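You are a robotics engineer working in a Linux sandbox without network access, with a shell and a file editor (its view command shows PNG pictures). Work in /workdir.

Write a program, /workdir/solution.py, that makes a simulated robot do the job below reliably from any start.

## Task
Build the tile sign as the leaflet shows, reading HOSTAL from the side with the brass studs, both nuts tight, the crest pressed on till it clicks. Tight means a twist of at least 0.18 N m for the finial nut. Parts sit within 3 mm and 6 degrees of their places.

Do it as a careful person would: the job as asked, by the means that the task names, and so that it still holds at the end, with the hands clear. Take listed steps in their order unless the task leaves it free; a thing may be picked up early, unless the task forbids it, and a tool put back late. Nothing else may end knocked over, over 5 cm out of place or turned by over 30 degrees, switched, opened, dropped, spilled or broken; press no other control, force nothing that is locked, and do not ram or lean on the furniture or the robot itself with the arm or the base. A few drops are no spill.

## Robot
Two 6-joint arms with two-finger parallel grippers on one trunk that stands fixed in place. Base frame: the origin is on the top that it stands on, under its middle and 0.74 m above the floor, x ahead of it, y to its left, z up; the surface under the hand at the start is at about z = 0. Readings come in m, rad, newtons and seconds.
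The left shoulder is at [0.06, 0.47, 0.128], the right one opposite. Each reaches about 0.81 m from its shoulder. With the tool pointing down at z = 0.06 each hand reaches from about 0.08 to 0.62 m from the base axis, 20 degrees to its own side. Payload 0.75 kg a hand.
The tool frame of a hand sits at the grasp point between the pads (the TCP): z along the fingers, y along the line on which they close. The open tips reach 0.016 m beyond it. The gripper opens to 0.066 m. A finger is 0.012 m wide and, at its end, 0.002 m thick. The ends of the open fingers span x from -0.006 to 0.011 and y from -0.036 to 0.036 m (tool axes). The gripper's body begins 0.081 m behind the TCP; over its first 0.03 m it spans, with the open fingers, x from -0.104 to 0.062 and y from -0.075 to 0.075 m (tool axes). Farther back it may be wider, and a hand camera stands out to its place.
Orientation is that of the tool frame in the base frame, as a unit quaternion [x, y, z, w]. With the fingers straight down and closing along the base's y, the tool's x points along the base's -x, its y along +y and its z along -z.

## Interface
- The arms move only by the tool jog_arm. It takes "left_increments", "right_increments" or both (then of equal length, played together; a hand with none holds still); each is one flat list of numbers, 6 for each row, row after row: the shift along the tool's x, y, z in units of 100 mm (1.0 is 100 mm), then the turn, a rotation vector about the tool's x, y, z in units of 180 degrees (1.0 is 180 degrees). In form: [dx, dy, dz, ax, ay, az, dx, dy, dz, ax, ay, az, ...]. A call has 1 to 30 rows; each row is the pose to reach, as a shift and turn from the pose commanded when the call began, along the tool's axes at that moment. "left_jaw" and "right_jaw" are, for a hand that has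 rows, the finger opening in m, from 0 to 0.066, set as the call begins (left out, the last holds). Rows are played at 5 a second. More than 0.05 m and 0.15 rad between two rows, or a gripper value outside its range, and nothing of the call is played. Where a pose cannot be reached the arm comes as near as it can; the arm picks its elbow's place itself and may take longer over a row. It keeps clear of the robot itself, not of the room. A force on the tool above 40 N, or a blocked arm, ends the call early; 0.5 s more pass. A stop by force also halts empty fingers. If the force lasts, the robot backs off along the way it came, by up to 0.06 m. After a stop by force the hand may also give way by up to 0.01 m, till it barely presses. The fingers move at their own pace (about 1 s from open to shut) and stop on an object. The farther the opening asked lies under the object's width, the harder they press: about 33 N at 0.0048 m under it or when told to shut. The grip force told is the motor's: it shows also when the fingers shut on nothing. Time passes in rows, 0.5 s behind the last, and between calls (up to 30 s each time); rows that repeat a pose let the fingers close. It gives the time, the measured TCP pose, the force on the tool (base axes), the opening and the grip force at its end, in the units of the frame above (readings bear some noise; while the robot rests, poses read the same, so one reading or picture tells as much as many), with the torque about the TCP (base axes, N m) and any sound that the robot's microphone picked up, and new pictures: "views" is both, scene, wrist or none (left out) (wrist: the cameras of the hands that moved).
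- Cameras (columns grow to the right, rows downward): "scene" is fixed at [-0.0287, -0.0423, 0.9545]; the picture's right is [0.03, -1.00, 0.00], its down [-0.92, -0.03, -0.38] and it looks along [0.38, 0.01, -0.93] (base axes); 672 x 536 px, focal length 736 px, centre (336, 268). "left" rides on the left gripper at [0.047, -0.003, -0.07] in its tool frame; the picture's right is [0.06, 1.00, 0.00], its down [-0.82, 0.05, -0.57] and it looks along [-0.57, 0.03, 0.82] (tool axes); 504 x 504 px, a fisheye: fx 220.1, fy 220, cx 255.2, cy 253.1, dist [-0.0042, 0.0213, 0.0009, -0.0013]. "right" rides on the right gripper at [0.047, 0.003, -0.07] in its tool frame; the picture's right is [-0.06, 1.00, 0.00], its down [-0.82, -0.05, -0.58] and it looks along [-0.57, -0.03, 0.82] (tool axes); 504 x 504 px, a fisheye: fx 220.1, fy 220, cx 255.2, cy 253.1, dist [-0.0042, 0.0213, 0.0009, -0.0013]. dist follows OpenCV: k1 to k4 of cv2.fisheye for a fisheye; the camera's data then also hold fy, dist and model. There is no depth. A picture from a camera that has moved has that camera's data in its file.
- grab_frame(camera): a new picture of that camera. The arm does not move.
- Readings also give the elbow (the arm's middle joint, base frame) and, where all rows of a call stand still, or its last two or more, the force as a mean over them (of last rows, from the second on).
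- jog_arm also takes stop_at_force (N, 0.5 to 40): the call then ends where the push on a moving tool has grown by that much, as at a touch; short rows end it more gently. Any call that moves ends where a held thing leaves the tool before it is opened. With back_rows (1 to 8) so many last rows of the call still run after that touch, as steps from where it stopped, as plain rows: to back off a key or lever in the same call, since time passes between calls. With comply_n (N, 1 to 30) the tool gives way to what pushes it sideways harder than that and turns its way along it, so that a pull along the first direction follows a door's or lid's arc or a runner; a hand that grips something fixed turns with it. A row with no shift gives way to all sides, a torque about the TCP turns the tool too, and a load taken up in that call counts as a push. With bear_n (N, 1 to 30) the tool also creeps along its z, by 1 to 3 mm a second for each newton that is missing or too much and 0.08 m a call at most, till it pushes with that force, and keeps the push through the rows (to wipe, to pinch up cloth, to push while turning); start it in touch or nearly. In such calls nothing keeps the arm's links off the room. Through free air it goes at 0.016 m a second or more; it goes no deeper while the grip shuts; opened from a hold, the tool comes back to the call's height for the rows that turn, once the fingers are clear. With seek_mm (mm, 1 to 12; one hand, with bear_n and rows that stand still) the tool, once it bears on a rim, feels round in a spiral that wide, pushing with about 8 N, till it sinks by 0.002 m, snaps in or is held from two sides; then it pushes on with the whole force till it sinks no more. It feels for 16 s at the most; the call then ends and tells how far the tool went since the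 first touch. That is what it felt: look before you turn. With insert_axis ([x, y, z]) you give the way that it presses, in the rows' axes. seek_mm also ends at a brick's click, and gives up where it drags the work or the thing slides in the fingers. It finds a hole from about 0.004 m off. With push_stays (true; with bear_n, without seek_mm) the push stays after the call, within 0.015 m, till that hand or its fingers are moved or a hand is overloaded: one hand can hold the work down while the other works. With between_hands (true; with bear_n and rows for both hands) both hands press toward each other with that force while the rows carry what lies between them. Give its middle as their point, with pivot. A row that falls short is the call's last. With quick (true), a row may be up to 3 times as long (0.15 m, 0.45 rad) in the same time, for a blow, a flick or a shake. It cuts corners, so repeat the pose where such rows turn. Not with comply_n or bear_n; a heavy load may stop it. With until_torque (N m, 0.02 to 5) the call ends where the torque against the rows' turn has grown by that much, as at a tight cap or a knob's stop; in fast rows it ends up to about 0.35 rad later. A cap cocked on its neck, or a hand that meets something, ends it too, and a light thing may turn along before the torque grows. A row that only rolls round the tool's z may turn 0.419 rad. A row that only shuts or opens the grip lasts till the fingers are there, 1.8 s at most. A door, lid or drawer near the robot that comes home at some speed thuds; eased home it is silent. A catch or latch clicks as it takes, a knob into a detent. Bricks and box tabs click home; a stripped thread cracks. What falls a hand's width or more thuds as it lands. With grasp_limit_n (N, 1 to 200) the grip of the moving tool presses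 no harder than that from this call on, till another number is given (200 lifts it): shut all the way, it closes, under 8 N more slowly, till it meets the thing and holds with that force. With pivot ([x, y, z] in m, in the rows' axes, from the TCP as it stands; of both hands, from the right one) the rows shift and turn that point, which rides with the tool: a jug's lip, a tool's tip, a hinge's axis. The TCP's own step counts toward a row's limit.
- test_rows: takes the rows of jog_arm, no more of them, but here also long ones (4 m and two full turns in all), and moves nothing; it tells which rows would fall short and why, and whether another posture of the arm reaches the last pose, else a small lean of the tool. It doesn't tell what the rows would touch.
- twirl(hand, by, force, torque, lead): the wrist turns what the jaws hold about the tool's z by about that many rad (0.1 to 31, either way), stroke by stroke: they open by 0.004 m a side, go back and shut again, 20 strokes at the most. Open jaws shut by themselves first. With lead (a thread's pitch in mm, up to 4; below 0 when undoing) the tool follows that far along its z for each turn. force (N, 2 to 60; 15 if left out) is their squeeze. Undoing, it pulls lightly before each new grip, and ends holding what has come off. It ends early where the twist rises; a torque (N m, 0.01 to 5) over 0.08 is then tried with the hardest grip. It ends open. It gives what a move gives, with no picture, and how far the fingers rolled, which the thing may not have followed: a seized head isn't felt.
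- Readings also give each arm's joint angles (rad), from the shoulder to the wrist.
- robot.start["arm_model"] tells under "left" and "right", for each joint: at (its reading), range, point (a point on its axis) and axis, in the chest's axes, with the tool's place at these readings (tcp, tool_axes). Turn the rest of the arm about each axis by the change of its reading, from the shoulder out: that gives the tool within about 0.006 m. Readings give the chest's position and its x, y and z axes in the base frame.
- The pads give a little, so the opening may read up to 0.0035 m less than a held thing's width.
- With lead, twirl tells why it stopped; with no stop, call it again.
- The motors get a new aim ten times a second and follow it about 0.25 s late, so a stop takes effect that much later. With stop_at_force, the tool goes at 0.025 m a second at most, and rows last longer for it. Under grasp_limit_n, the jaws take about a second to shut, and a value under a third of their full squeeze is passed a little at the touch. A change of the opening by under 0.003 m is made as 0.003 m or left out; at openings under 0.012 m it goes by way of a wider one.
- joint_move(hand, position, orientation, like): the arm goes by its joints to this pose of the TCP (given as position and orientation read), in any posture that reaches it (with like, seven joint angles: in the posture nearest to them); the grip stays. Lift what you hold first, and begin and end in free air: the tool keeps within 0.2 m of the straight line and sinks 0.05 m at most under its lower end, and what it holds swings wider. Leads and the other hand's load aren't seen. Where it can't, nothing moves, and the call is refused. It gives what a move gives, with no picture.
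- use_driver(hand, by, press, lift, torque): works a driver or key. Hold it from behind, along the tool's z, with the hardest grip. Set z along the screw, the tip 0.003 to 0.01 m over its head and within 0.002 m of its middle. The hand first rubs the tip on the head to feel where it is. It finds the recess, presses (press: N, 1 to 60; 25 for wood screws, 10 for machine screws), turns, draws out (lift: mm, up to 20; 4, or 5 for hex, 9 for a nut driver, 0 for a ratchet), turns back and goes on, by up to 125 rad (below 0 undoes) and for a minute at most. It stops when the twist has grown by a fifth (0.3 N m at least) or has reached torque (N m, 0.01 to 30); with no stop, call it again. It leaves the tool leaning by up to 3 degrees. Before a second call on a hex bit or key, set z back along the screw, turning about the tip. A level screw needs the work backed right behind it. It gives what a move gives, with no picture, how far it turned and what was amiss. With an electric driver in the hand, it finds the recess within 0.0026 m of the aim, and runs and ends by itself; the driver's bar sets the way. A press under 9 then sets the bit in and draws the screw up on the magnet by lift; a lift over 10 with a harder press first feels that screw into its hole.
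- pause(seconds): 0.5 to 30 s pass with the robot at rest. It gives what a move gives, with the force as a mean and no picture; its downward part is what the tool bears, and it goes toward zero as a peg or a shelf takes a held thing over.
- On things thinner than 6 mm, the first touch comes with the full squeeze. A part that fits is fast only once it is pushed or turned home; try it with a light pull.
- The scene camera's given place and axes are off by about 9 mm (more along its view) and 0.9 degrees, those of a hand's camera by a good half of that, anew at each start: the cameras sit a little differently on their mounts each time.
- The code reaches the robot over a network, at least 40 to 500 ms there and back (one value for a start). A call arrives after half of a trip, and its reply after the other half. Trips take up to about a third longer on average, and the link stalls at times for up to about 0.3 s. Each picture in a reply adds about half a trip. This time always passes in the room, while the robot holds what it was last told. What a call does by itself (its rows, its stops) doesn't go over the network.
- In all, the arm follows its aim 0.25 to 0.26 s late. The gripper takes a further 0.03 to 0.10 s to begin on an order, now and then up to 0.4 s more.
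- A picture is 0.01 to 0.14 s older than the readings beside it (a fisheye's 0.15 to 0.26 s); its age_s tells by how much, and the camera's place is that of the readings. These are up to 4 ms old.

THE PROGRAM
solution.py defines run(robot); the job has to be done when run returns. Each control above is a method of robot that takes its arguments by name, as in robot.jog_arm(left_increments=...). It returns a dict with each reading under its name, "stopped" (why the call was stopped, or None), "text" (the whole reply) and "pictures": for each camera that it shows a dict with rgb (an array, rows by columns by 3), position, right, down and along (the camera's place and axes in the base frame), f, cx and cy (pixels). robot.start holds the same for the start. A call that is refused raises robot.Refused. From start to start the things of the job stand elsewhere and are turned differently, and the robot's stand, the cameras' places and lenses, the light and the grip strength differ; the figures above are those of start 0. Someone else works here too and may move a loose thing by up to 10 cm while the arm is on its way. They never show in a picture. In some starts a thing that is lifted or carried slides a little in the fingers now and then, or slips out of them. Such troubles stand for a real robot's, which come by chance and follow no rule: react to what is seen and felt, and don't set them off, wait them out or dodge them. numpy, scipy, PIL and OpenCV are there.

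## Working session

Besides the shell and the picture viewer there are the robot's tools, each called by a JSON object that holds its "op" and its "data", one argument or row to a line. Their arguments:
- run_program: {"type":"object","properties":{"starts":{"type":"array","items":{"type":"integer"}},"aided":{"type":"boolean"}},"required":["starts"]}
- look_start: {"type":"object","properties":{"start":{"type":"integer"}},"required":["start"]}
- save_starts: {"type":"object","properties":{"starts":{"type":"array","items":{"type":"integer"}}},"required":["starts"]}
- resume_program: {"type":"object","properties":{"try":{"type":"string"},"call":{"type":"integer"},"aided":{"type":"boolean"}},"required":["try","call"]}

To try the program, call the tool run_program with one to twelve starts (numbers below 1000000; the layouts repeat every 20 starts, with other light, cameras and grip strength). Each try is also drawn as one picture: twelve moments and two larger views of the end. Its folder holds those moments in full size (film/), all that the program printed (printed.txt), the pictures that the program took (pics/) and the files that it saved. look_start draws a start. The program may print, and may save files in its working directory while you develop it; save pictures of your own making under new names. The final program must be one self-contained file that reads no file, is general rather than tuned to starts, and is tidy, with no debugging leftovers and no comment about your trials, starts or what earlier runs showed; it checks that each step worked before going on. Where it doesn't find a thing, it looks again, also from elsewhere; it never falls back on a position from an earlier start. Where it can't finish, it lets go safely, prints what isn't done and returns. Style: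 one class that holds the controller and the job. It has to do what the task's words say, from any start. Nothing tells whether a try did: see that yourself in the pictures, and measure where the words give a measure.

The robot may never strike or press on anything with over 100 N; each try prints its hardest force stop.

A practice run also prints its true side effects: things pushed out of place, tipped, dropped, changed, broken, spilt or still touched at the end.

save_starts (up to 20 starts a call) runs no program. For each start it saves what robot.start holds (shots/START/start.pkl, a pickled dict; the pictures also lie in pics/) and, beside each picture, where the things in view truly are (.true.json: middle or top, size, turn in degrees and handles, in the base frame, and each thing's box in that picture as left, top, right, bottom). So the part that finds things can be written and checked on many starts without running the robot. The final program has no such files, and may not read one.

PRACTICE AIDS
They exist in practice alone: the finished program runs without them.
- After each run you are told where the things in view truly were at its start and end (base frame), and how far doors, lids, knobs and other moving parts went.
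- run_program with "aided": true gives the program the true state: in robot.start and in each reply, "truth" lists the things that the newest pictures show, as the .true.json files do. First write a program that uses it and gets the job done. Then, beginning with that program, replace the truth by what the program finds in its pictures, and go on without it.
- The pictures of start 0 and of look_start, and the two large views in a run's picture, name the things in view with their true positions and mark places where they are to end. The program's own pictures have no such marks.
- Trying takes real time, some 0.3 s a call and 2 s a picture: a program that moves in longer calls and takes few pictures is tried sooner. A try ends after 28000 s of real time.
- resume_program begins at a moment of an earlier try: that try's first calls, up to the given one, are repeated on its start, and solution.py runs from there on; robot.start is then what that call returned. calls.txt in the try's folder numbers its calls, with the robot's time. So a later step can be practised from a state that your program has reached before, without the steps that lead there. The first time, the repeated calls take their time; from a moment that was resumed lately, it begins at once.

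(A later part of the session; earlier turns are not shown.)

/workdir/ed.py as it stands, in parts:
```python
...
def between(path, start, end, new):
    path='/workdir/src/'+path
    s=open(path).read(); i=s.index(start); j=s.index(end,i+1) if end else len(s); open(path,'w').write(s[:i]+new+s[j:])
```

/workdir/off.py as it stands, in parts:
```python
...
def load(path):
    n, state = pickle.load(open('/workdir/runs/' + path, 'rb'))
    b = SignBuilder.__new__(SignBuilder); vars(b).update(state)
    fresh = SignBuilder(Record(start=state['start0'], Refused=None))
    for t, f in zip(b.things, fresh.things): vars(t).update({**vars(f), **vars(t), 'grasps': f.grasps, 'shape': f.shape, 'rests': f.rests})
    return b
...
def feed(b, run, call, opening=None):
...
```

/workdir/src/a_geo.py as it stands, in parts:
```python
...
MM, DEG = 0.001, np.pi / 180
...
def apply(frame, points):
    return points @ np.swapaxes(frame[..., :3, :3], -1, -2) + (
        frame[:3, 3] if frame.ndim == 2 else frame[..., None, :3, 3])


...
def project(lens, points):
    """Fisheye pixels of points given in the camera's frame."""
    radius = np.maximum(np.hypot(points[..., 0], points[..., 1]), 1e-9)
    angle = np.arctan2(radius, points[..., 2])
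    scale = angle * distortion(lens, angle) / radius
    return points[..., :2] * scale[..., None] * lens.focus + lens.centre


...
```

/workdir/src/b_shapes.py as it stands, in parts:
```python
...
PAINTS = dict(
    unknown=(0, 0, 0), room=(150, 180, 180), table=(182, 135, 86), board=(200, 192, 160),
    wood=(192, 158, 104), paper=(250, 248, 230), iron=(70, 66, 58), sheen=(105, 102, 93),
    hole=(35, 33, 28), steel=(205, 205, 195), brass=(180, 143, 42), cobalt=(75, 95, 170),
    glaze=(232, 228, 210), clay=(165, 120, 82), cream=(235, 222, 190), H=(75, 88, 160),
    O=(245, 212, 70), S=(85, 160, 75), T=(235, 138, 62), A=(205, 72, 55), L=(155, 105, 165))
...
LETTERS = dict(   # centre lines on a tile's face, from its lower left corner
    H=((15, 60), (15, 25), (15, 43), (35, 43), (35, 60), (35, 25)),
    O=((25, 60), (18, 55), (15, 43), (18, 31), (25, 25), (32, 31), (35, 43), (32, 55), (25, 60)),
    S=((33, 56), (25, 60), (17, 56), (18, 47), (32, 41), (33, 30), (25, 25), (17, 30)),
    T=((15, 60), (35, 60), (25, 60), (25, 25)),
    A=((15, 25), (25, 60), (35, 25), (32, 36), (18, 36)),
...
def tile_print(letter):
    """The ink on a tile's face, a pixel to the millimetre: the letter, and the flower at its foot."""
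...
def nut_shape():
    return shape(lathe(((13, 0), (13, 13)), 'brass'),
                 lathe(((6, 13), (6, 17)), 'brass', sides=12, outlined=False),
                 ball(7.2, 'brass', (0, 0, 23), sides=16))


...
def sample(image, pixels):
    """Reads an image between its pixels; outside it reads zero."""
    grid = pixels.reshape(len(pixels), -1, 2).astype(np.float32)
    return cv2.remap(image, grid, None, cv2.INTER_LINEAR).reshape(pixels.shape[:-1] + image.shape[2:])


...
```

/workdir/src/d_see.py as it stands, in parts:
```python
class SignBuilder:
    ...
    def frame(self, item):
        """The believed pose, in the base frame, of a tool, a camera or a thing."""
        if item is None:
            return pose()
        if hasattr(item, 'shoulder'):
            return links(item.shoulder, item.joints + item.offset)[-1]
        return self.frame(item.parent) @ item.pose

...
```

```bash
cd /workdir; cat src/e_move.py
```

```text
    # --------------------------------------------------------------------------------- moving

    def jog(self, arm, rows, **options):
        """Plays commanded postures in one call."""
        tools = links(arm.shoulder, np.vstack([arm.aim, rows]))[-1]
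        steps = difference(inverse(tools[0]) @ tools[1:], pose()) / np.repeat((0.1, np.pi), 3)
        options[arm.name + '_increments'] = steps.ravel().tolist()
        reply = self.take_readings(self.robot.jog_arm(**options))
        arm.aim = rows[-1]
        if reply['stopped']:
            self.lose_aim(arm)
        if arm.holding and arm.opening < arm.grasp.width - 4.5 * MM:
            thing, arm.holding = arm.holding, None
            if thing.parent is arm:
                thing.pose = None
                raise RuntimeError(f'the {thing.name} slipped out of the fingers')
        return reply

    @staticmethod
    def lose_aim(arm):
        """After a move that ended by itself, the command can only be guessed from the readings."""
        arm.aim, arm.heading, arm.synced = arm.joints - arm.droop, np.zeros(6), False

    def synchronise(self, arm):
        """Makes the robot's commanded pose known again, by an absolute move on the spot."""
        self.lose_aim(arm)
        tool = links(arm.shoulder, arm.aim)[-1]
        self.take_readings(self.robot.joint_move(
            hand=arm.name, position=tool[:3, 3].tolist(), like=np.insert(arm.signs * arm.aim, 2, 0).tolist(),
            orientation=Rotation.from_matrix(tool[:3, :3]).as_quat().tolist()))
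        arm.synced = True

    def follow(self, arm, path, pace, touching=False):
        """Follows closely spaced postures, commanding each joint ahead by its friction and droop.

        The droop is learned anew from where the arm comes to rest, unless it may touch something.
        """
        commands, anchor = [arm.aim], path[0]
        for joints in path:
            moved = np.abs(joints - anchor) > 0.001
            arm.heading = np.where(moved, np.sign(joints - anchor), arm.heading)
            anchor = np.where(moved, joints, anchor)
            commands.append(joints - arm.droop + FRICTION * arm.heading)
        rows = np.vstack([evenly(arm.shoulder, np.array(commands), pace)[1:], commands[-1]])
        for first in range(0, len(rows), 22):
            reply = self.jog(arm, rows[first:first + 22])
            if reply['stopped']:
                raise RuntimeError(f'the {arm.name} arm was stopped: {reply["stopped"]}')
        if not touching:
            droop = arm.joints - arm.aim + FRICTION * arm.heading
            if np.abs(droop).max() > 0.12:
                self.lose_aim(arm)
                raise RuntimeError(f'the {arm.name} arm fell short of its aim')
            arm.droop = droop
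        return reply

    def postures(self, arm, tools):
        """The joint readings at which the tool truly stands at poses."""
        return joints_for(arm.shoulder, tools) - arm.offset

    def reach(self, arm, tool, pace=0.008, touching=False):
        """Moves the tool in a straight line."""
        start = self.frame(arm)
        path = self.postures(arm, nudge(start, np.linspace(0, 1, 25)[:, None] * difference(tool, start)))
        if np.abs(np.diff(path, axis=0)).max() > 0.1 or (np.abs(path - path.clip(LOWEST, HIGHEST)) > 0.12).any():
            raise RuntimeError(f'a pose is out of the {arm.name} arm\'s reach')
        return self.follow(arm, path, pace, touching)

    def miss(self, arm, tool, points):
        """How far points that ride with the hand are from where a tool pose would put them."""
        return apply(self.frame(arm), points) - apply(tool, points)

    def creep(self, arm, tool, points, touching=False):
        """Sinks to a tool pose's height, taking up only a part of the points' other misses.

        Whole corrections would reverse the stiff joints and overshoot.
        """
        here, miss = self.frame(arm), self.miss(arm, tool, points)
        spokes = apply(here, points) - apply(here, points.mean(0))
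        twist = np.cross(spokes, miss).sum(0) / ((spokes ** 2).sum() + 0.04 ** 2)
        sink = miss[:, 2].mean() if touching else miss[:, 2].min()
        return self.reach(arm, nudge(here, -np.r_[0.6 * miss[:, :2].mean(0), sink, 0.6 * twist]), 0.003, touching)

    def roll(self, arm, angle, **options):
        """Turns the last joint alone, to an angle."""
        count = int(abs(angle - arm.aim[5]) / 0.4) + 1
        return self.jog(arm, np.linspace(arm.aim, np.r_[arm.aim[:5], angle], count + 1)[1:], **options)

    def set_jaws(self, arm, opening, newtons=200):
        jaw = {arm.name + '_jaw': float(np.clip(opening, 0, 0.066))}
        return self.jog(arm, np.array([arm.aim] * 2), grasp_limit_n=newtons, **jaw)

    def obstacles(self, arm=None, without=None):
        """Points on all that stands about and, for a given arm, on the other arm and its load."""
        parts = [(thing.shape, self.frame(thing)) for thing in self.known()
                 if thing is not without and (arm is None or thing is not arm.holding)]
        parts += [(self.robot_body, pose())] + (self.arm_parts(self.other(arm)) if arm else [])
        return np.vstack([apply(frame, body.points) for body, frame in parts])

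    def clearance(self, arm, joints, opening, obstacles, load=None):
        """The least gap between an arm in a posture, with its load, and obstacles or the floor."""
        frames = links(arm.shoulder, joints + arm.offset)
        parts = [(hand_shape(opening and round(opening / MM)), frames[-1]), (LIMB, frames[3])]
        parts += [(load.shape, frames[-1] @ load.pose)] if load else []
        corners = np.vstack([apply(frame, body.corners) for body, frame in parts])
        return min((corners[:, 2] - self.floor(corners)).min(), *[gap(*part, obstacles) for part in parts])

    def travel(self, arm, goal):
        """Moves through free air to a posture, over or round what is in the way."""
        if not arm.synced:
            self.synchronise(arm)
        room = functools.partial(self.clearance, arm, opening=arm.opening, obstacles=self.obstacles(arm),
                                 load=arm.holding)
        ends = np.array([arm.joints, goal])
        tight = np.array([room(joints) for joints in ends]) - 3 * MM
        lifts = np.array([(0, -1, 0, 0, np.cos(joints[3]), 0) for joints in ends])
        for attempt in range(120):
            height, stray = (0.12 * attempt, 0) if attempt < 5 else (self.random.uniform(0, 0.6), 0.1 + attempt / 250)
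            vias = np.clip(ends + height * lifts + stray * self.random.normal(size=(2, 6)), LOWEST, HIGHEST)
            stops = [ends[0], *vias, ends[1]]
            path = np.vstack([np.linspace(start, end, 40) for start, end in zip(stops, stops[1:])])
            checked = evenly(arm.shoulder, path, 0.02)
            way = np.linspace((0, 1), (1, 0), len(checked)) * 0.02 * (len(checked) - 1)
            needed = np.minimum((tight + 0.2 * way).min(1), 0.025)
            if all(room(checked[k]) >= needed[k] for k in self.random.permutation(len(checked))):
                return self.follow(arm, path, 0.02 if arm.holding else 0.035)
        raise RuntimeError(f'there is no free way for the {arm.name} arm')

    def hover(self, arm, x, y, z, tilt):
        """Takes the hand to a place on its own side, pointing down or tilted forward by some degrees."""
        goal = self.postures(arm, pose((x, arm.side * y, z)) @ turn(Y, np.pi - tilt * DEG))
        if np.abs(goal - arm.joints).max() > 0.08:
            self.travel(arm, goal)

    def park(self, arm):
        self.hover(arm, 0.22, 0.36, 0.25, 0)

    def watch(self, arm, point, keep_clear=np.zeros((0, 3)), nearest=0.15, along=np.zeros(3)):
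        """Takes a hand to where its camera has a close and open view of a point, rather along some line."""
        count = 600
        toward = unit(self.random.normal(size=(count, 3)) * (1, 1, 0.4) - 0.9 * Z)
        ranges = self.random.uniform(nearest, 0.3, count)
        eyes = point - ranges[:, None] * toward
        tools = np.array([tool_pose(eye, line, self.random.normal(size=3)) for eye, line in zip(eyes, toward)])
        tools = tools @ pose(-arm.camera.pose[:3, 3])
        joints = self.postures(arm, tools)
        costs = strain(joints) + 12 * ranges + 0.1 * np.abs(joints - arm.joints).sum(1)
        costs += 4 * (toward[:, 2] + 0.6) ** 2 - 3 * np.minimum(np.abs(toward @ along), 0.6)
        obstacles = np.vstack([self.obstacles(arm), keep_clear])
        scene = [(thing.shape, self.frame(thing)) for thing in self.known()] + self.arm_parts(self.other(arm))
        for k in np.argsort(costs)[:np.isfinite(costs).sum()]:
            sights = unit(point + 0.012 * np.r_[np.eye(3), -np.eye(3)] - eyes[k])
            if (cast(scene, eyes[k], sights)[0] > ranges[k] - 0.045).all() and (
                    self.clearance(arm, joints[k], arm.opening, obstacles) > 0.04):
                self.travel(arm, joints[k])
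                return True
        return False

    # ------------------------------------------------------------------------------- planning

    def hindrance(self, arm, tool, width, rise, obstacles):
        """How cramped a hand is that comes to a grasp and goes straight up by `rise`; infinite if it cannot."""
        tools = np.r_[tool @ pose(np.outer((0, -0.02, -0.055), Z)), pose(np.outer((0.5, 1), rise * Z)) @ tool]
        joints = self.postures(arm, tools)
        room = np.minimum(joints - LOWEST, HIGHEST - joints).min()
        if room < -0.04 or np.ptp(joints, axis=0).max() > 1 or not all(
                self.clearance(arm, each, min(width + 0.018, 0.066), obstacles) > 0 for each in joints):
            return np.inf
        body = min(self.clearance(arm, each, None, obstacles) for each in joints)
        return 5 * max(1 - room / 0.2, 0) ** 2 + 7 * max(1 - body / 0.013, 0) ** 2

    @staticmethod
    def share(giving, taking):
        """Whether two hands can hold a thing by these grasps without coming near each other."""
        first, second = (hand_shape(round(min(grasp.width + 0.018, 0.066) / MM)) for grasp in (giving, taking))
        points = apply(inverse(giving.pose) @ taking.pose, second.points)
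        body = second.points[:, 2] < -0.06
        return gap(first, pose(), points[~body]) > 4 * MM and gap(first, pose(), points[body]) > 0.025

    def free_spots(self, thing, count):
        """Poses, turned at random, of places on the board with room for a thing."""
        obstacles = self.obstacles(without=thing)
        spots = apply(self.board.pose, self.random.uniform((-0.13, -0.36, 0), (0.12, 0.36, 0), (400, 3)))
        room = np.array([np.linalg.norm(obstacles[:, :2] - spot[:2], axis=1).min() for spot in spots])
        chosen = np.argsort(-np.minimum(room, 0.07), kind='stable')[:count]
        return pose(spots[chosen]) @ turn(Z, self.random.uniform(-np.pi, np.pi, count))

    def stations(self, thing):
        """Poses at which a thing may change grasp: lying on the board, and held in the air."""
        lying = self.resting(thing, self.free_spots(thing, 70) @ thing.rests[0])
        spots = self.random.uniform((0.22, -0.1, 0.22), (0.34, 0.1, 0.32), (600, 3))
        held = pose(spots) @ turn(self.random.normal(size=spots.shape) * 1.3)
        return lying[:None if thing.paint in ('brass', 'cobalt') else 0], held[:0 if thing is self.bar else None]

    def plan(self, thing):
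        """The cheapest chain of holds that takes a thing to one of its homes.

        A hold is an arm, a grasp and the thing's pose. Holds come in pairs: where a grasp
        is taken and where it is given up. They are checked only when the search gets to them.
        """
        obstacles, goals = self.obstacles(without=thing), self.frame(self.stand) @ thing.homes
        holder = next((arm for arm in self.arms if arm.holding is thing), None)
        grasps = list(thing.grasps)
        if holder:
            grasps.append(Record(**{**vars(holder.grasp), 'pose': inverse(thing.pose)}))
        lying, held = self.stations(thing)
        frames = np.r_[[self.frame(thing)], goals, lying, held]
        kinds = np.repeat(['start', 'goal', 'board', 'air'], (1, len(goals), len(lying), len(held)))
        poses = np.array([grasp.pose for grasp in grasps])
        tools = frames[:, None] @ poses
        awkward = np.array([grasp.cost for grasp in grasps]) / 2 + (kinds != 'air')[:, None] * (
            (1 + tools[..., 2, 2]) + 0.3 * np.maximum(tools[..., 2, 0], 0))
        lowest = (tools[..., 2, :3] @ hand_shape(None).corners.T).min(-1) + tools[..., 2, 3]
        awkward[lowest < np.where(kinds == 'air', 0.16, 0)[:, None]] = np.inf
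        awkward[tools[..., 2, 3] - 0.2 * tools[..., 2, 2] < 0.11] = np.inf
        awkward[np.ix_(kinds == 'goal', [not grasp.final for grasp in grasps])] = np.inf
        costs = [strain(self.postures(arm, tools)) + awkward for arm in self.arms]
        facing = poses[:, :3, 2] @ poses[:, :3, 2].T
        crowding = np.where(facing < 0.1, 4 + 3 * (1 + facing) ** 2, np.inf)

        @functools.lru_cache(maxsize=None)
        def cramped(side, grasp, station):
            return self.hindrance(self.arms[side], tools[station, grasp], grasps[grasp].width,
                                  dict(goal=thing.rise, air=0).get(kinds[station], 0.04), obstacles)

        endings = {}
        for side, grasp in np.ndindex(2, len(grasps)):
            options = sorted((costs[side][k, grasp], k) for k in np.flatnonzero(kinds == 'goal'))
            endings[side, grasp] = min(((cost + cramped(side, grasp, k), k) for cost, k in options[:2]
                                        if cost < np.inf), default=(np.inf, 0))
        queue, visited = [], set()

        def consider(cost, holds, checked=False):
            if cost < np.inf:
                rest = 0 if kinds[holds[-1][2]] == 'goal' else min(endings[holds[-1][:2]][0], 5)
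                heapq.heappush(queue, (cost + rest, cost, holds, checked))

        for side, grasp in [(self.arms.index(holder), len(grasps) - 1)] if holder else endings:
            consider(0 if holder else costs[side][0, grasp], [(side, grasp, 0)], holder is not None)
        while queue:
            _, cost, holds, checked = heapq.heappop(queue)
            side, grasp, station = holds[-1]
            if kinds[station] == 'goal':
                return [Record(arm=self.arms[side], grasp=grasps[grasp], frame=frames[station], kind=kinds[station])
                        for side, grasp, station in holds]
            if (side, grasp) in visited:
                continue
            if not checked:
                if kinds[station] != 'air' or self.share(grasps[holds[-2][1]], grasps[grasp]):
                    consider(cost + sum(cramped(*hold) for hold in holds[-2:]), holds, True)
                continue
            visited.add((side, grasp))
            ending, goal = endings[side, grasp]
            consider(cost + ending, holds + [(side, grasp, goal)])
            for taker in (0, 1):
                changing = np.select([kinds[:, None] == 'board', (kinds[:, None] == 'air') & (taker != side)],
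                                     [3, crowding[grasp]], np.inf)
                totals = costs[side][:, grasp, None] + costs[taker] + changing
                for taken in np.flatnonzero(totals.min(0)[:len(thing.grasps)] < np.inf):
                    for station in np.argsort(totals[:, taken])[:4]:
                        consider(cost + totals[station, taken], holds + [(side, grasp, station), (taker, taken, station)])
        raise RuntimeError(f'no chain of grasps takes the {thing.name} to its place')
```

```bash
cd /workdir; cat src/f_job.py
```

```text
    # ------------------------------------------------------------------------------- surveying

    def tour(self, attempt):
        """Takes fresh pictures of the table with the free hands, on later attempts from other places."""
        self.views = []
        for arm in self.arms:
            self.park(arm)
            self.look(arm)
        for arm in [arm for arm in self.arms if not arm.holding]:
            for x, y, z, tilt in TOUR:
                if not attempt:
                    self.hover(arm, x, y, z, tilt)
                elif not self.watch(arm, self.random.uniform((x - 0.08, y - 0.12, 0), (x + 0.15, y + 0.2, 0))
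                                    * (1, arm.side, 0) + 0.03 * Z, nearest=0.24):
                    continue
                self.look(arm)
            self.park(arm)

    def find_board(self):
        for attempt in range(4):
            self.board.pose, self.views = None, []
            for arm in self.arms:
                self.hover(arm, 0.22 + 0.03 * attempt, 0.33 - 0.04 * attempt, 0.24, 0)
                self.look(arm)
            self.place_board()
            supports = []
            for arm in self.arms:
                self.look(arm)
                supports.append(self.board.support)
            if min(supports) > 0.45:
                return
        raise RuntimeError('the board was not found')

    def survey(self, wanted):
        """Looks for all things whose places are not known, until the wanted ones are found; gives those missing."""
        for attempt in range(4):
            if any(thing.pose is None for thing in wanted):
                self.tour(attempt)
                for thing in self.things:
                    if thing.pose is None:
                        self.find(thing, self.views)
        return [thing for thing in wanted if thing.pose is None]

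    # ------------------------------------------------------------------------------- handling

    def settle(self, arm, tool, tolerance):
        """Goes to a pose and corrects until the fingertips are within a tolerance of their place."""
        for _ in range(5):
            self.reach(arm, tool)
            if np.linalg.norm(self.miss(arm, tool, 0.012 * Z)) < tolerance:
                break

    def take(self, arm, thing, grasp):
        """Closes a hand on a thing, wherever it stands or is held."""
        def backed(distance):
            return self.frame(thing) @ grasp.pose @ pose(-distance * Z)

        self.set_jaws(arm, grasp.width + 0.018)
        self.travel(arm, self.postures(arm, backed(0.055)))
        for distance in (0.028, 0.006):
            view = self.look(arm)
            if thing.parent is self.board:
                self.track(thing, view)
                self.expect(thing, 0.4)
            if self.clearance(arm, self.postures(arm, backed(0)), None, self.obstacles(without=thing)) <= 0:
                raise RuntimeError(f'there is no room to take the {thing.name} this way')
            self.settle(arm, backed(distance), 3.5 * MM)
        self.settle(arm, backed(0), 1.5 * MM)
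        self.grip(arm, thing, grasp)
        believed = inverse(self.frame(arm)) @ self.frame(thing)
        slide = difference(believed, inverse(grasp.pose)) * (1, 0, 1, 0, 1, 0)
        self.put(thing, arm, self.frame(arm) @ nudge(inverse(grasp.pose), slide), (1.5, 1, 1.5), (1, 2, 1))
        arm.holding, arm.grasp = thing, grasp

    def grip(self, arm, thing, grasp, newtons=200):
        """Shuts the fingers, and checks by their opening that the thing is between them."""
        self.set_jaws(arm, 0, newtons)
        if not -4.5 * MM < arm.opening - grasp.width < 2.5 * MM:
            if thing.parent is not self.other(arm):
                thing.pose = None
            raise RuntimeError(f'the fingers missed the {thing.name}')

    def let_go(self, arm):
        """Opens a hand and draws it back along its fingers."""
        arm.holding = None
        self.set_jaws(arm, arm.opening + 0.018)
        self.reach(arm, self.frame(arm) @ pose(-0.055 * Z), 0.015, touching=True)

    def carry(self, arm, frame):
        """Takes the held thing to a pose in free air, and sees how it now sits in the fingers."""
        thing = arm.holding
        self.travel(arm, self.postures(arm, frame @ inverse(thing.pose)))
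        self.unsettle(thing, (2, 0.3, 2), (0.3, 3, 0.3))
        self.look(arm)

    def observe(self, arm, point, tools):
        """Has the other hand look at a point, across the plane in which this hand's load may slide.

        It keeps out of this hand's way to some tool poses.
        """
        helper, way = self.other(arm), np.vstack([apply(tool, hand_shape(66).points) for tool in tools])
        if self.watch(helper, point, way, along=self.frame(arm)[:3, 1]):
            self.look(helper)

    def hand_over(self, giver, hold):
        """Passes a thing to the other hand, unless it turns out to have slid too far for that."""
        thing = giver.holding
        self.carry(giver, hold.frame)
        self.observe(giver, apply(self.frame(thing), thing.shape.centres[0]), [self.frame(giver)])
        if self.share(Record(pose=inverse(thing.pose), width=giver.grasp.width), hold.grasp):
            if np.abs(apply(self.frame(thing), thing.shape.corners) - apply(hold.frame, thing.shape.corners)).max() > 0.01:
                self.carry(giver, hold.frame)
            self.take(hold.arm, thing, hold.grasp)
            self.let_go(giver)
            self.park(giver)

    def set_down(self, arm, frame):
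        thing = arm.holding
        self.carry(arm, pose(0.04 * Z) @ frame)
        for height in (0.012, 0.004):
            self.settle(arm, pose(height * Z) @ frame @ inverse(thing.pose), 3 * MM)
        self.reach(arm, pose(-2 * MM * Z) @ frame @ inverse(thing.pose), 0.003, touching=True)
        self.put(thing, self.board, frame, 0, 0)
        self.loosen(thing, 4)
        self.let_go(arm)
        self.look(arm)

    def fetch(self, thing):
        """Gets a part into a hand in a grasp that can fit it.

        Gives the arm, the chosen home, and whether the part is engaged there already.
        """
        for _ in range(10):
            first, second, *rest = self.plan(thing)
            arm = first.arm
            self.park(self.other(arm))
            if thing.parent is self.stand:
                self.take(arm, thing, first.grasp)
                return arm, self.nearest_home(thing, self.frame(thing)), True
            if arm.holding is None:
                self.take(arm, thing, first.grasp)
                self.reach(arm, pose(0.04 * Z) @ self.frame(arm), touching=True)
            elif second.kind == 'air':
                self.hand_over(arm, rest[0])
            elif second.kind == 'board':
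                self.set_down(arm, second.frame)
            else:
                return arm, inverse(self.frame(self.stand)) @ second.frame, False
        raise RuntimeError(f'the {thing.name} could not be brought into a fitting grasp')

    # -------------------------------------------------------------------------------- fitting

    def above(self, arm, home, height_mm):
        """The tool pose that holds the part at a height above its home; the crest's home shares the bar's play."""
        play = self.bar.pose[:2, 3] if arm.holding is self.crest else (0, 0)
        return self.frame(self.stand) @ pose((*play, height_mm * MM)) @ home @ inverse(arm.holding.pose)

    def bring(self, arm, home, height_mm, sights):
        """Carries the part over its home, and has the other hand look at points of it, given in millimetres."""
        arm.holding.brought = True
        self.carry(arm, self.above(arm, home, height_mm) @ arm.holding.pose)
        self.expect(self.stand, 0.45)
        self.settle(arm, self.above(arm, home, height_mm - 4), 5 * MM)
        points = apply(self.frame(self.stand) @ home, np.array(sights) * MM)
        for point in sorted(points, key=lambda point: -arm.side * point[1]):
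            self.observe(arm, point, [self.above(arm, home, height) for height in (0, height_mm / 2)])

    def look_both(self):
        for arm in self.arms:
            self.look(arm)
            self.expect(self.stand, 0.45)

    def enter(self, arm, home, keys, gate, depth):
        """Lines up the part's key points over an opening, and eases them in; all is in millimetres.

        The opening takes hold of the part `gate` above its home. A part that stays
        there has met the rim, and is lifted and lined up again.
        """
        part = arm.holding
        for attempt in range(7):
            aside = pose(np.r_[self.random.normal(size=2), 0] * 0.22 * MM * attempt)

            def aim(height):
                return self.above(arm, aside @ home, gate + height), apply(part.pose, np.array(keys) * MM)

            self.settle(arm, aim(13)[0], 4 * MM)
            for approach in range(6):
                self.reach(arm, aim(9)[0])
                self.creep(arm, *aim(6))
                if not approach:
                    self.look_both()
                for height in (4, 2):
                    self.creep(arm, *aim(height))
                if np.abs(self.miss(arm, *aim(2))[:, :2]).max() < (0.8 + 0.15 * approach) * MM:
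                    break
            for height in (-3, -depth):
                self.creep(arm, *aim(height), touching=True)
            self.unsettle(self.stand, (0.2, 0.2, 0), (0, 0, 0.05))
            for last in (False, True):
                self.unsettle(part, (0.5, 0.2, 0.5), (0.2, 1, 0.2))
                self.look_both()
                height = self.miss(arm, *aim(0))[:, 2].max()
                if height < -0.45 * depth * MM:
                    return
                if last or height > -1.2 * MM:
                    break
                self.creep(arm, *aim(-depth - 2), touching=True)
        raise RuntimeError(f'the {part.name} would not go in')

    def leave(self, arm, home):
        """Lets go of a part that has been brought home."""
        self.put(arm.holding, self.stand, self.frame(self.stand) @ home, (1, 1, 3), 1)
        arm.holding.fitted = True
        self.let_go(arm)

    def insert_tile(self, tile):
        arm, home, engaged = self.fetch(tile)
        if not engaged:
            self.bring(arm, home, 95, [(0, 0, 70)])
            for top in [END_TOP] * (tile.name in WORD[::5]) + [POST_TOP]:
                self.enter(arm, home, ((0, -25, 0), (0, 25, 0)), top - RAIL_TOP, 9)
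            for height in (32, 15):
                self.reach(arm, self.above(arm, home, height), 0.005, touching=True)
        self.reach(arm, self.above(arm, home, -1), 0.005, touching=True)
        self.leave(arm, home)

    def place_bar(self, bar):
        arm, home, engaged = self.fetch(bar)
        if not engaged:
            holes = np.array([(0, -STUD_OUT, 0), (0, STUD_OUT, 0)])
            self.bring(arm, home, 38, holes + 20 * Z)
            self.enter(arm, home, holes, STUD_TOP - END_TOP, 9)
        self.reach(arm, self.above(arm, home, -2), 0.003, touching=True)
        self.leave(arm, home)

    def assign_studs(self, nut, other):
        """Gives each nut the stud that lies more on its side."""
        seats = sorted(pose(np.array([(0, end * STUD_OUT, END_TOP + BAR_THICK) for end in (-1, 1)]) * MM),
                       key=lambda seat: (self.frame(self.stand) @ seat)[1, 3],
                       reverse=self.frame(nut)[1, 3] > self.frame(self.stand if other.pose is None else other)[1, 3])
        nut.homes, other.homes = (seat @ turn(Z, np.arange(12) * 30 * DEG) for seat in seats)

    def screw_nut(self, nut):
        """Sets a nut on its stud, runs it down with a light grip, and tightens it with a firm one."""
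        if nut.homes is None:
            self.assign_studs(nut, self.nuts[nut is self.nuts[0]])
        arm, home, engaged = self.fetch(nut)
        if not engaged:
            self.bring(arm, home, 35, [(0, 0, 15)])
            self.enter(arm, home, ((0, 0, 0),), STUD_TOP - END_TOP - BAR_THICK, 5.5)
            self.reach(arm, self.above(arm, home, 1), 0.003, touching=True)
            if self.miss(arm, self.above(arm, home, 0), np.zeros(3))[2] < 4 * MM:
                self.stand.pose = None
                raise RuntimeError(f'the {nut.name} sank beside its stud')
            self.park(self.other(arm))
        seat = self.frame(self.stand) @ nut.homes[0]
        self.put(nut, self.stand, seat @ pose((inverse(seat) @ self.frame(nut))[2, 3] * Z), 0.3, 0.3)
        arm.holding, snug, enough = None, False, TIGHT
        for _ in range(18):
            if snug:
                twist = self.tighten(arm)
                if twist > enough:
                    nut.fitted = True
                    return self.let_go(arm)
                snug, enough = twist > 0.15, max(enough - 0.03, 0.26)
            else:
                snug = self.roll(arm, STROKE, until_torque=0.12)['stopped'] is not None
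            self.regrip(arm, nut, snug)
        raise RuntimeError(f'the {nut.name} did not come tight')

    def regrip(self, arm, nut, firmly):
        """Opens, turns back, and takes the nut anew: lightly on the tool's axis, or firmly mid-pad."""
        def tool(aside):
            axis = self.frame(nut) @ arm.grasp.pose
            return tool_pose(axis[:3, 3], axis[:3, 2], self.frame(arm)[:3, 1]) @ pose(-aside * X)

        self.set_jaws(arm, arm.grasp.width + 0.016)
        if np.linalg.norm(self.miss(arm, tool(0), 0.012 * Z)[:2]) > 7 * MM:
            raise RuntimeError(f'the fingers slid off the {nut.name}')
        self.roll(arm, -STROKE)
        self.unsettle(nut, (0, 0, 1.2), 0)
        self.look(arm)
        self.settle(arm, tool(2.5 * MM * firmly), (1.2 if firmly else 2.5) * MM)
        self.grip(arm, nut, arm.grasp, 200 if firmly else 18)

    def tighten(self, arm):
        """Turns on in small steps, until the twist is ample or the fingers wander; gives the twist reached.

        The twist rises and falls as the fingers ride over the nut's facets, so its peak is what counts.
        """
        start, twists = self.frame(arm), [0, 0]
        while len(twists) < 20 and sorted(twists)[-2] <= TIGHT and (
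                np.linalg.norm(self.miss(arm, start, 0.012 * Z)[:2]) < 4.5 * MM):
            twists.append(self.roll(arm, arm.aim[5] + 0.04)[arm.name + '_wrist_torque'][2])
        return sorted(twists)[-2]

    def press_crest(self, crest):
        arm, home, engaged = self.fetch(crest)
        keys = np.array(((0, -10, -STEM_END), (0, 10, -STEM_END)))
        if not engaged:
            self.bring(arm, home, 35, [(0, 0, -25)])
            self.enter(arm, home, keys, TENON_TOP - BAR_THICK, 7)
        self.sounds = []
        for height in (2, 0):
            self.creep(arm, self.above(arm, home, height), apply(crest.pose, keys * MM), touching=True)
        rest, point = arm.aim, self.frame(crest)[:3, 3]
        levers = np.array([np.cross(point - frame[:3, 3], -Z) @ frame[:3, :3] @ axis
                           for (axis, _), frame in zip(CHAIN, links(arm.shoulder, arm.joints + arm.offset))])
        for newtons in range(8, 40, 5):
            stopped = self.jog(arm, np.array([rest + newtons * levers / STIFFNESS] * 3))['stopped']
            clicked = any(word in sound for sound in self.sounds for word in ('snap', 'click'))
            if clicked or stopped:
                break
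        self.jog(arm, np.linspace(arm.aim, arm.joints - arm.droop, 5)[1:])
        if not clicked:
            raise RuntimeError('the crest did not click')
        self.leave(arm, home)

    def inspect(self, part):
        """Checks in pictures that a fitted part sits in its place."""
        point = apply(self.frame(part), part.shape.corners.max(0) * (0, 0, 0.8))
        for attempt in range(4):
            arm = self.arms[attempt % 2]
            if attempt < 2 or self.watch(arm, point):
                self.look(arm)
                error = min(np.abs(apply(part.pose, part.shape.corners) - apply(home, part.shape.corners))[:, 2].max()
                            for home in part.homes)
                if part.samples >= 25 and part.support > 0.5:
                    part.fitted = error < 3 * MM
                    if part.fitted:
                        return
        part.pose = None
        raise RuntimeError(f'the {part.name} does not sit in its place')

    # -------------------------------------------------------------------------------- the job

    def withdraw(self):
        """After a mishap, gets the hands out of whatever they are near, free hands first."""
        for arm in sorted(self.arms, key=lambda arm: arm.holding is not None):
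            with contextlib.suppress(RuntimeError):
                self.synchronise(arm)
                if arm.holding and arm.holding.parent is arm:
                    self.set_jaws(arm, 0)
                    if self.frame(arm.holding)[2, 3] < 0.15:
                        self.reach(arm, pose(arm.holding.rise * Z) @ self.frame(arm), touching=True)
                elif arm.holding or self.frame(arm)[2, 3] < 0.16 or (
                        self.clearance(arm, arm.joints, arm.opening, self.obstacles(arm)) < 0.02):
                    self.let_go(arm)
        for arm in self.arms:
            if not arm.holding:
                self.set_jaws(arm, 0.066)
        for thing in self.known():
            if thing.parent is self.board:
                self.loosen(thing, 2)

    def install(self, part, fit):
        """Fits a part and checks it; after a mishap, finds it again and tries anew."""
        self.stand.doubted = 0
        for attempt in range(9):
            try:
                if attempt:
                    self.withdraw()
                for missing in self.survey([self.stand, part]):
                    raise RuntimeError(f'the {missing.name} was not found')
                part.fitted = part.fitted and part.parent is self.stand
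                if not part.fitted:
                    fit(part)
                return self.inspect(part)
            except (RuntimeError, self.robot.Refused) as mishap:
                print(f'{part.name}: {mishap}')
        raise RuntimeError(f'the {part.name} could not be fitted')

    def put_away(self, arm):
        """Lays what a hand still holds on a free place of the board."""
        thing = arm.holding
        frames = self.resting(thing, self.free_spots(thing, 70) @ pose(rotation=self.frame(thing)[:3, :3]))
        obstacles = self.obstacles(arm)
        for frame in sorted(frames, key=lambda frame: strain(self.postures(arm, frame @ inverse(thing.pose)))):
            if self.hindrance(arm, frame @ inverse(thing.pose), arm.grasp.width, 0.04, obstacles) < 5:
                return self.set_down(arm, frame)

    def build(self):
        """Does the leaflet's steps in their order, and leaves the hands clear."""
        try:
            self.find_board()
            self.survey(self.things)
            for tile in self.tiles:
                self.install(tile, self.insert_tile)
            self.install(self.bar, self.place_bar)
            for nut in self.nuts:
                self.install(nut, self.screw_nut)
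            self.install(self.crest, self.press_crest)
            print('The sign is built.')
        except (RuntimeError, self.robot.Refused) as mishap:
            left = [part.name for part in (*self.tiles, self.bar, *self.nuts, self.crest) if not part.fitted]
            print(f'Stopped, as {mishap}. Not fitted: {", ".join(left)}.')
            with contextlib.suppress(RuntimeError, self.robot.Refused):
                self.withdraw()
        for arm in self.arms:
            with contextlib.suppress(RuntimeError, self.robot.Refused):
                if arm.holding:
                    self.put_away(arm)
                self.park(arm)


def run(robot):
    SignBuilder(robot).build()
```

```bash
cd /workdir; cat harness.py off.py t30.py devlib.py show.sh; cat sheet.py
```

```text
# ======================================================================== development harness
import pickle, sys, time, json, glob, os, traceback
exec(open('/workdir/devlib.py').read())
np.set_printoptions(suppress=True, precision=1, linewidth=200)
CFG = json.load(open('/workdir/cfg.json'))
_log = open('log.txt', 'w')
def log(*w): print(*w, file=_log, flush=True)

def print(*w, **k):
    import builtins
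    if 'file' not in k: builtins.print('!!', *w, file=_log, flush=True)
    builtins.print(*w, **k)
cv2.setNumThreads(1)
import ctypes
    for _f in ('scipy_openblas_set_num_threads64_', 'scipy_openblas_set_num_threads', 'openblas_set_num_threads64_', 'openblas_set_num_threads'):
        try: getattr(ctypes.CDLL(_l), _f)(1)
        except AttributeError: pass

class Counting:
    def __init__(self, robot, n=0):
        self._r, self.n, self.start, self.Refused, self.clock = robot, n, robot.start, robot.Refused, 0
    def __getattr__(self, name):
        def call(**kw):
            self.n += 1
            try: r = getattr(self._r, name)(**kw)
            except self.Refused as e:
                log('   REFUSED', name, e); raise
            self.clock = r.get('clock', self.clock); self.last = r
            keys = {k: v for k, v in r.items() if not k.startswith(('left_', 'right_', 'chest', 'pictures', 'text', 'clock', 'taken', 'truth', 'left joints', 'right joints', 'stopped ', 'stops so')) and v}
            if keys: log(f'   #{self.n} **', name, keys)
            return r
        return call

class Dev(SignBuilder):
    shots = 0
    def try_pose(self, thing, frame, views):
        r = super().try_pose(thing, frame, views)
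        log('      find', thing.name, self.frame(thing)[:3, 3] / MM, np.round(self.frame(thing)[2, :3], 2).tolist(), *r)
        return r
    def find_board(self): self.stage('board', super().find_board)
    def survey(self, wanted):
        sup = super().survey
        return self.stage('survey', lambda: sup(wanted)) if wanted is self.things else sup(wanted)
    def install(self, part, fit):
        sup = super().install
        self.stage(part.name, lambda: sup(part, fit))
    def judge(self, E):
        if self.E is None: self.E = E
        SignBuilder.judge(E)
        if len(E.owners) == 1 and E.owners[0] is not self.board: log(f'      refit {E.owners[0].support:.2f}/{E.owners[0].samples}')
    def rel(self, thing):
        if self.stand.pose is None or thing.pose is None: return ''
        d = difference(inverse(self.frame(self.stand)) @ self.frame(thing), pose())
        return f'{thing.name}@{d[:3] / MM}{d[3:] / DEG}'
    def look(self, arm):
        self.E = None
        view = super().look(arm); self.shots += 1
        held = [a.holding for a in self.arms if a.holding]
        log(f'   #{self.robot.n} look{self.shots} {arm.name[0]}', ' '.join(f'{t.name[:5]}:{t.support*100:.0f}/{t.samples}' for t in self.known() if t.samples > 15 and t is not self.leaflet and (t.support < .6 or t in held or t is self.stand or t is getattr(self, 'focus', None))), *map(self.rel, held or [t for t in [getattr(self, 'focus', None)] if t and t.parent is self.stand]))
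        os.makedirs('looks', exist_ok=True)
        if self.E is not None: cv2.imwrite(f'looks/{self.shots:03d}.jpg', draw(view, self.E)[:760], [1, 85])
        self.E = None
        return view
    def reach(self, arm, tool, *a, **k):
        before = self.frame(arm); reply = super().reach(arm, tool, *a, **k)
        d = difference(self.frame(arm), tool); p = np.array([0, 0, .06, 1])
        if not self.quiet: log(f'   #{self.robot.n} reach {arm.name[0]} by{(tool - before)[:3, 3] / MM} err{d[:3] / MM}{d[3:] / DEG} F{np.array(reply[arm.name + "_wrist_force"])}')
        return reply
    quiet = False
    def creep(self, arm, tool, points, *a, **k):
        self.quiet = True
        try: reply = super().creep(arm, tool, points, *a, **k)
        finally: self.quiet = False
        log(f'   #{self.robot.n} creep {arm.name[0]} to{self.miss(arm, tool, points).ravel() / MM} {difference(self.frame(arm), tool)[3:] / DEG} F{np.array(reply[arm.name + "_wrist_force"])}')
        return reply
    def travel(self, arm, goal):
        reply = super().travel(arm, goal)
        log(f'   #{self.robot.n} travel {arm.name[0]} to{self.frame(arm)[:3, 3] / MM} q{np.round(goal / DEG)} droop{arm.droop * 1000}')
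        return reply
    def roll(self, arm, angle, **k):
        reply = super().roll(arm, angle, **k)
        log(f'   #{self.robot.n} roll {arm.name[0]} {angle:.2f} -> {arm.joints[5]:.3f} T{reply[arm.name + "_wrist_torque"][2]}')
        return reply
    def set_jaws(self, arm, opening, *a):
        reply = super().set_jaws(arm, opening, *a)
        log(f'   #{self.robot.n} jaws {arm.name[0]} {opening / MM:.1f} -> {arm.opening / MM:.1f} {reply[arm.name + "_grip_force"]}N')
        return reply
    def plan(self, thing, *a):
        P = super().plan(thing, *a); self.focus = thing
        log('  plan', thing.name, ' '.join(f"{h.arm.name[0]}:{h.kind}:{np.degrees(np.arccos(np.clip(-(h.frame@h.grasp.pose)[2,2],-1,1))):.0f}" for h in P))
        return P
    def stage(self, name, step):
        if name in self.passed: return
        state = {k: v for k, v in vars(self).items() if k not in ('robot', 'E')}; state['views'] = []
        if CFG.get('save') and name not in ('survey', 'board'): pickle.dump((self.robot.n, state), open(f'ck_{name.replace(" ", "_")}.pkl', 'wb'))
        if name == CFG.get('stop'): raise KeyboardInterrupt
        log(f'== {name} at call {self.robot.n} clock {self.robot.clock} real {time.time() - self.t0:.0f}')
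        result = step(); self.passed.append(name)
        return result

def run(robot):
    if CFG.get('resume'):
        n, state = pickle.load(open('/workdir/runs/' + CFG['resume'], 'rb'))
        b = Dev.__new__(Dev); vars(b).update(state); b.robot = Counting(robot, n)
        fresh = Dev(Counting(Record(start=state['start0'], Refused=None)))
        for t, f in zip(b.things, fresh.things): vars(t).update({**vars(f), **vars(t), 'grasps': f.grasps, 'shape': f.shape, 'rests': f.rests})
        if 'board' not in b.passed: b.passed.append('board')
    else:
        b = Dev(Counting(robot)); b.passed = []; b.start0 = robot.start
    b.t0 = time.time()
    try: exec(open('/workdir/' + CFG['probe']).read(), {**globals(), 'b': b}) if CFG.get('probe') else b.build()
    except KeyboardInterrupt: pass
    except Exception: log(traceback.format_exc()); print(traceback.format_exc()[-300:])
    log('end', *[b.rel(t) for t in b.things[3:]])
    print('calls', b.robot.n, 'looks', b.shots, 'real', round(time.time() - b.t0))
# offline access to a checkpoint: from off import *; b = load('025_start27/ck_first_nut.pkl')
import sys, os
src = ''.join(open(f'/workdir/src/{n}.py').read() for n in ('a_geo','b_shapes','c_grasps','d_see','e_move','f_job'))
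exec(compile(src, 'solution', 'exec')); exec(open('/workdir/devlib.py').read())
def load(path):
    n, state = pickle.load(open('/workdir/runs/' + path, 'rb'))
    b = SignBuilder.__new__(SignBuilder); vars(b).update(state)
    fresh = SignBuilder(Record(start=state['start0'], Refused=None))
    for t, f in zip(b.things, fresh.things): vars(t).update({**vars(f), **vars(t), 'grasps': f.grasps, 'shape': f.shape, 'rests': f.rests})
    return b
def brief(P): return ' '.join(f"{h.arm.name[0]}:{h.kind}:{np.degrees(np.arccos(np.clip(-(h.frame@h.grasp.pose)[2,2],-1,1))):.0f}" for h in P)
def picture(run, call):
    f = sorted(glob.glob(f'/workdir/runs/{run}/pics/*.json'), key=lambda f: int(f.split('/')[-1].split('_')[0]))[2 + call]; d = json.load(open(f))
    d['rgb'] = cv2.imread(f[:-4] + 'png')[:, :, ::-1].copy()
    return f.split('_')[-1][:-5], d
def campose(p): return pose(p['position'], Rotation.from_matrix(np.column_stack([p[k] for k in ('right', 'down', 'along')])).as_matrix())
def feed(b, run, call, opening=None):
    name, p = picture(run, call); arm = b.arms[name == 'right']
    mount = inverse(read_pose(b.start0, name)) @ campose(b.start0['pictures'][name])
    joints = joints_for(arm.shoulder, campose(p) @ inverse(mount))
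    travel = np.abs(joints - arm.joints).sum(); b.doubt[arm.slots, arm.slots] += 0.003 ** 2 * travel + 1e-6
    arm.joints = joints
    if opening is not None: arm.opening = opening
    b.robot = Record(grab_frame=lambda camera: dict(pictures={camera: p}))
    return b.look(arm)
def look_calls(run):
    import re
    return {int(m[2]): int(m[1]) for m in re.finditer(r'#(\d+) look(\d+)', open(f'/workdir/runs/{run}/log.txt').read())}
from off import *
import resource
rss=lambda: resource.getrusage(resource.RUSAGE_SELF).ru_maxrss//1024
for run in sys.argv[1:]:
    b=load(run+'/ck_H.pkl')
    old={t.name:b.frame(t) for t in b.things}
    for k in range(5,15): feed(b,run,k,.066)
    t0=time.time()
    for t in b.things[1:]:
        ok=b.find(t,b.views[-10:]); e=np.linalg.norm((b.frame(t)-old[t.name])[:3,3])/MM if ok else -1
        print(t.name[:5],f'{e:.1f}', np.round([b.read_print(t,v) for v in b.views[-10:]],1)[np.nonzero([b.read_print(t,v) for v in b.views[-10:]])].tolist() if t.name in WORD else '',end='; ')
    print('rss',rss(),round(time.time()-t0,1))
import pickle,sys,time,json,glob,os
def truth_poses(things):
    out={}; nuts=['first nut','second nut']
    col=dict(blue='H',yellow='O',green='S',orange='T',red='A',purple='L')
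    for t in things:
        n=t['name']; c=np.array(t['centre']); R=turn(Z,(t['yaw']+90)*DEG); z0=t['foot_top_z'][0]
        if 'leaflet' in n: out['leaflet']=pose((c[0],c[1],0))@R
        elif 'board' in n: out['board']=pose((c[0],c[1],0))@R
        elif 'stand' in n: out['stand']=pose((c[0],c[1],.012))@R
        elif 'bar' in n: out['bar']=pose((c[0],c[1],z0))@R
        elif 'tile' in n: out[col[n.split()[0]]]=pose((c[0],c[1],z0))@R
        elif 'nut' in n:
            k=nuts.pop(0)
            if t['tilt']<10: out[k]=pose((c[0],c[1],z0))
            else: out[k]=pose(c)@turn(Z,(t['yaw']-90)*DEG)@turn(Y,116*DEG)@pose((0,0,-.013))
        elif 'crest' in n: out['crest']=pose(c)@turn(Z,(t['yaw']-90)*DEG)@turn(Y,t['tilt']*DEG)@pose((0,0,.0075))
    return out
def truth_of(s): return truth_poses(json.load(open(glob.glob(f'/workdir/shots/{s%20}/pics/*scene*.true.json')[0]))['things'])
def draw(view,E,s=2):
    im=cv2.resize(view.image[:,:,::-1].clip(0,255).astype(np.uint8),None,fx=s,fy=s,interpolation=cv2.INTER_CUBIC)
    for u,f,v in zip(E.pixels,E.fitting,E.visible): cv2.circle(im,tuple(((u+.5)*s*16-8).astype(int)),14,(0,255,0) if f else (255,200,0) if v else (0,0,255),-1,cv2.LINE_AA,4)
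    return im
np.set_printoptions(suppress=True,precision=3,linewidth=170)
#!/bin/bash
# show.sh run from [to]  : log from stage 'from' up to stage 'to'
sed -n "/^== $2/,/^== ${3:-zzz}/p" /workdir/runs/$1/log.txt | sed 's/  */ /g; s/\[ /[/g; s/ \]/]/g' | cut -c1-${W:-170}
import sys,cv2,numpy as np
# sheet.py run n1 n2 ... [-c x0 y0 x1 y1] [-s scale] [-w cols]
a=sys.argv[1:]; crop=None; sc=1; cols=2
if '-c' in a: i=a.index('-c'); crop=list(map(int,a[i+1:i+5])); del a[i:i+5]
if '-s' in a: i=a.index('-s'); sc=float(a[i+1]); del a[i:i+2]
if '-w' in a: i=a.index('-w'); cols=int(a[i+1]); del a[i:i+2]
ims=[]
for n in a[1:]:
    im=cv2.imread(f'runs/{a[0]}/looks/{int(n):03d}.jpg')
    if crop: im=im[crop[1]:crop[3],crop[0]:crop[2]]
    im=cv2.resize(im,None,fx=sc,fy=sc,interpolation=cv2.INTER_AREA if sc<1 else cv2.INTER_CUBIC); cv2.putText(im,n,(5,22),0,.8,(255,0,255),2); ims.append(im)
while len(ims)%cols: ims.append(ims[0]*0)
cv2.imwrite('v/a.jpg',np.vstack([np.hstack(ims[i:i+cols]) for i in range(0,len(ims),cols)]),[1,88])
```

```bash
cd /workdir; ls runs | tail -20; cat > t31.py <<'E'
from off import *
# rectified faces of the tiles from survey looks
rows=[]
for run in sys.argv[1:]:
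    b=load(run+'/ck_H.pkl')
    for k in range(5,15): feed(b,run,k,.066)
    ims=[]
    for t in b.tiles:
        best=None
        for v in b.views[-10:]:
            r,c=np.mgrid[0:75:.25,0:50:.25]
            fr,cam=b.frame(t),b.frame(v.camera)
            L=apply(fr,np.column_stack([np.full(r.size,-4),25-c.ravel(),r.ravel()])*MM)-cam[:3,3]
            rg=np.linalg.norm(L,axis=1); q=(L@fr[:3,0]/rg**2).mean()
            px=project(v.camera.lens,L@cam[:3,:3])
            if sample(v.free,px[::50]).mean()<.9: continue
            if best is None or q>best[0]: best=(q,cv2.remap(v.image,px.reshape(r.shape+(2,)).astype(np.float32),None,cv2.INTER_CUBIC)[::-1])
        im=best[1].clip(0,255).astype(np.uint8)[:,:,::-1].copy(); cv2.putText(im,f'{best[0]:.1f}',(2,14),0,.5,(0,0,255),1); ims.append(im)
    rows.append(np.hstack(ims))
cv2.imwrite('v/a.jpg',np.vstack(rows))
E
python t31.py 029_start41 029_start56 029_start50
```

```text
025_start31
025_start33
025_start35
025_start38
026_start27
027_start27
028_start22
028_start23
028_start25
028_start27
028_start28
028_start38
029_start41
029_start49
029_start50
029_start52
029_start54
029_start56
029_start57
029_start59
```

View /workdir/v/a.jpg

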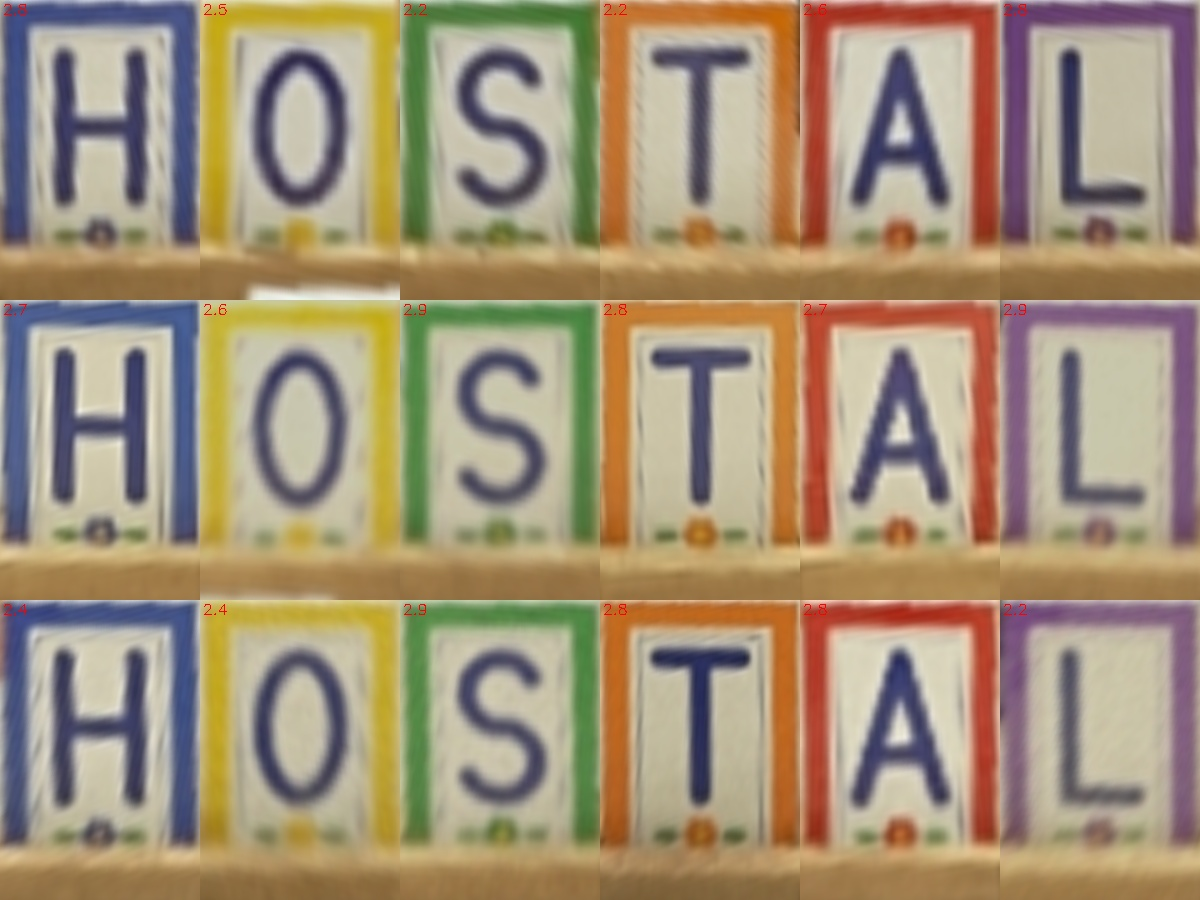

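```bash
cd /workdir; cat > /tmp/e.py <<'E'
from ed import *
between('src/b_shapes.py','def tile_print(letter):','def nut_shape():','''def tile_print(letter):
    """A tile's face, a pixel to the millimetre: the letter, and the flower with its leaves at the foot."""
    face = np.full((76, 51, 3), PAINTS['cream'], np.float32)
    cv2.polylines(face, [np.array(LETTERS[letter])], False, (65, 65, 120), 4)
    cv2.line(face, (14, 16), (36, 16), (120, 155, 95), 2)
    cv2.circle(face, (25, 16), 4, PAINTS[letter], -1)
    return cv2.GaussianBlur(face, (0, 0), 1.5)


''')
E
cat ed.py; grep -n "between" ed.py
```

```text
def sub(path, old, new, count=1):
    path='/workdir/src/'+path if not path.startswith('/') else path
    s=open(path).read(); assert old in s, (path, old); open(path,'w').write(s.replace(old,new,count))
def between(path, start, end, new):
    path='/workdir/src/'+path
    s=open(path).read(); i=s.index(start); j=s.index(end,i+1) if end else len(s); open(path,'w').write(s[:i]+new+s[j:])
4:def between(path, start, end, new):
```

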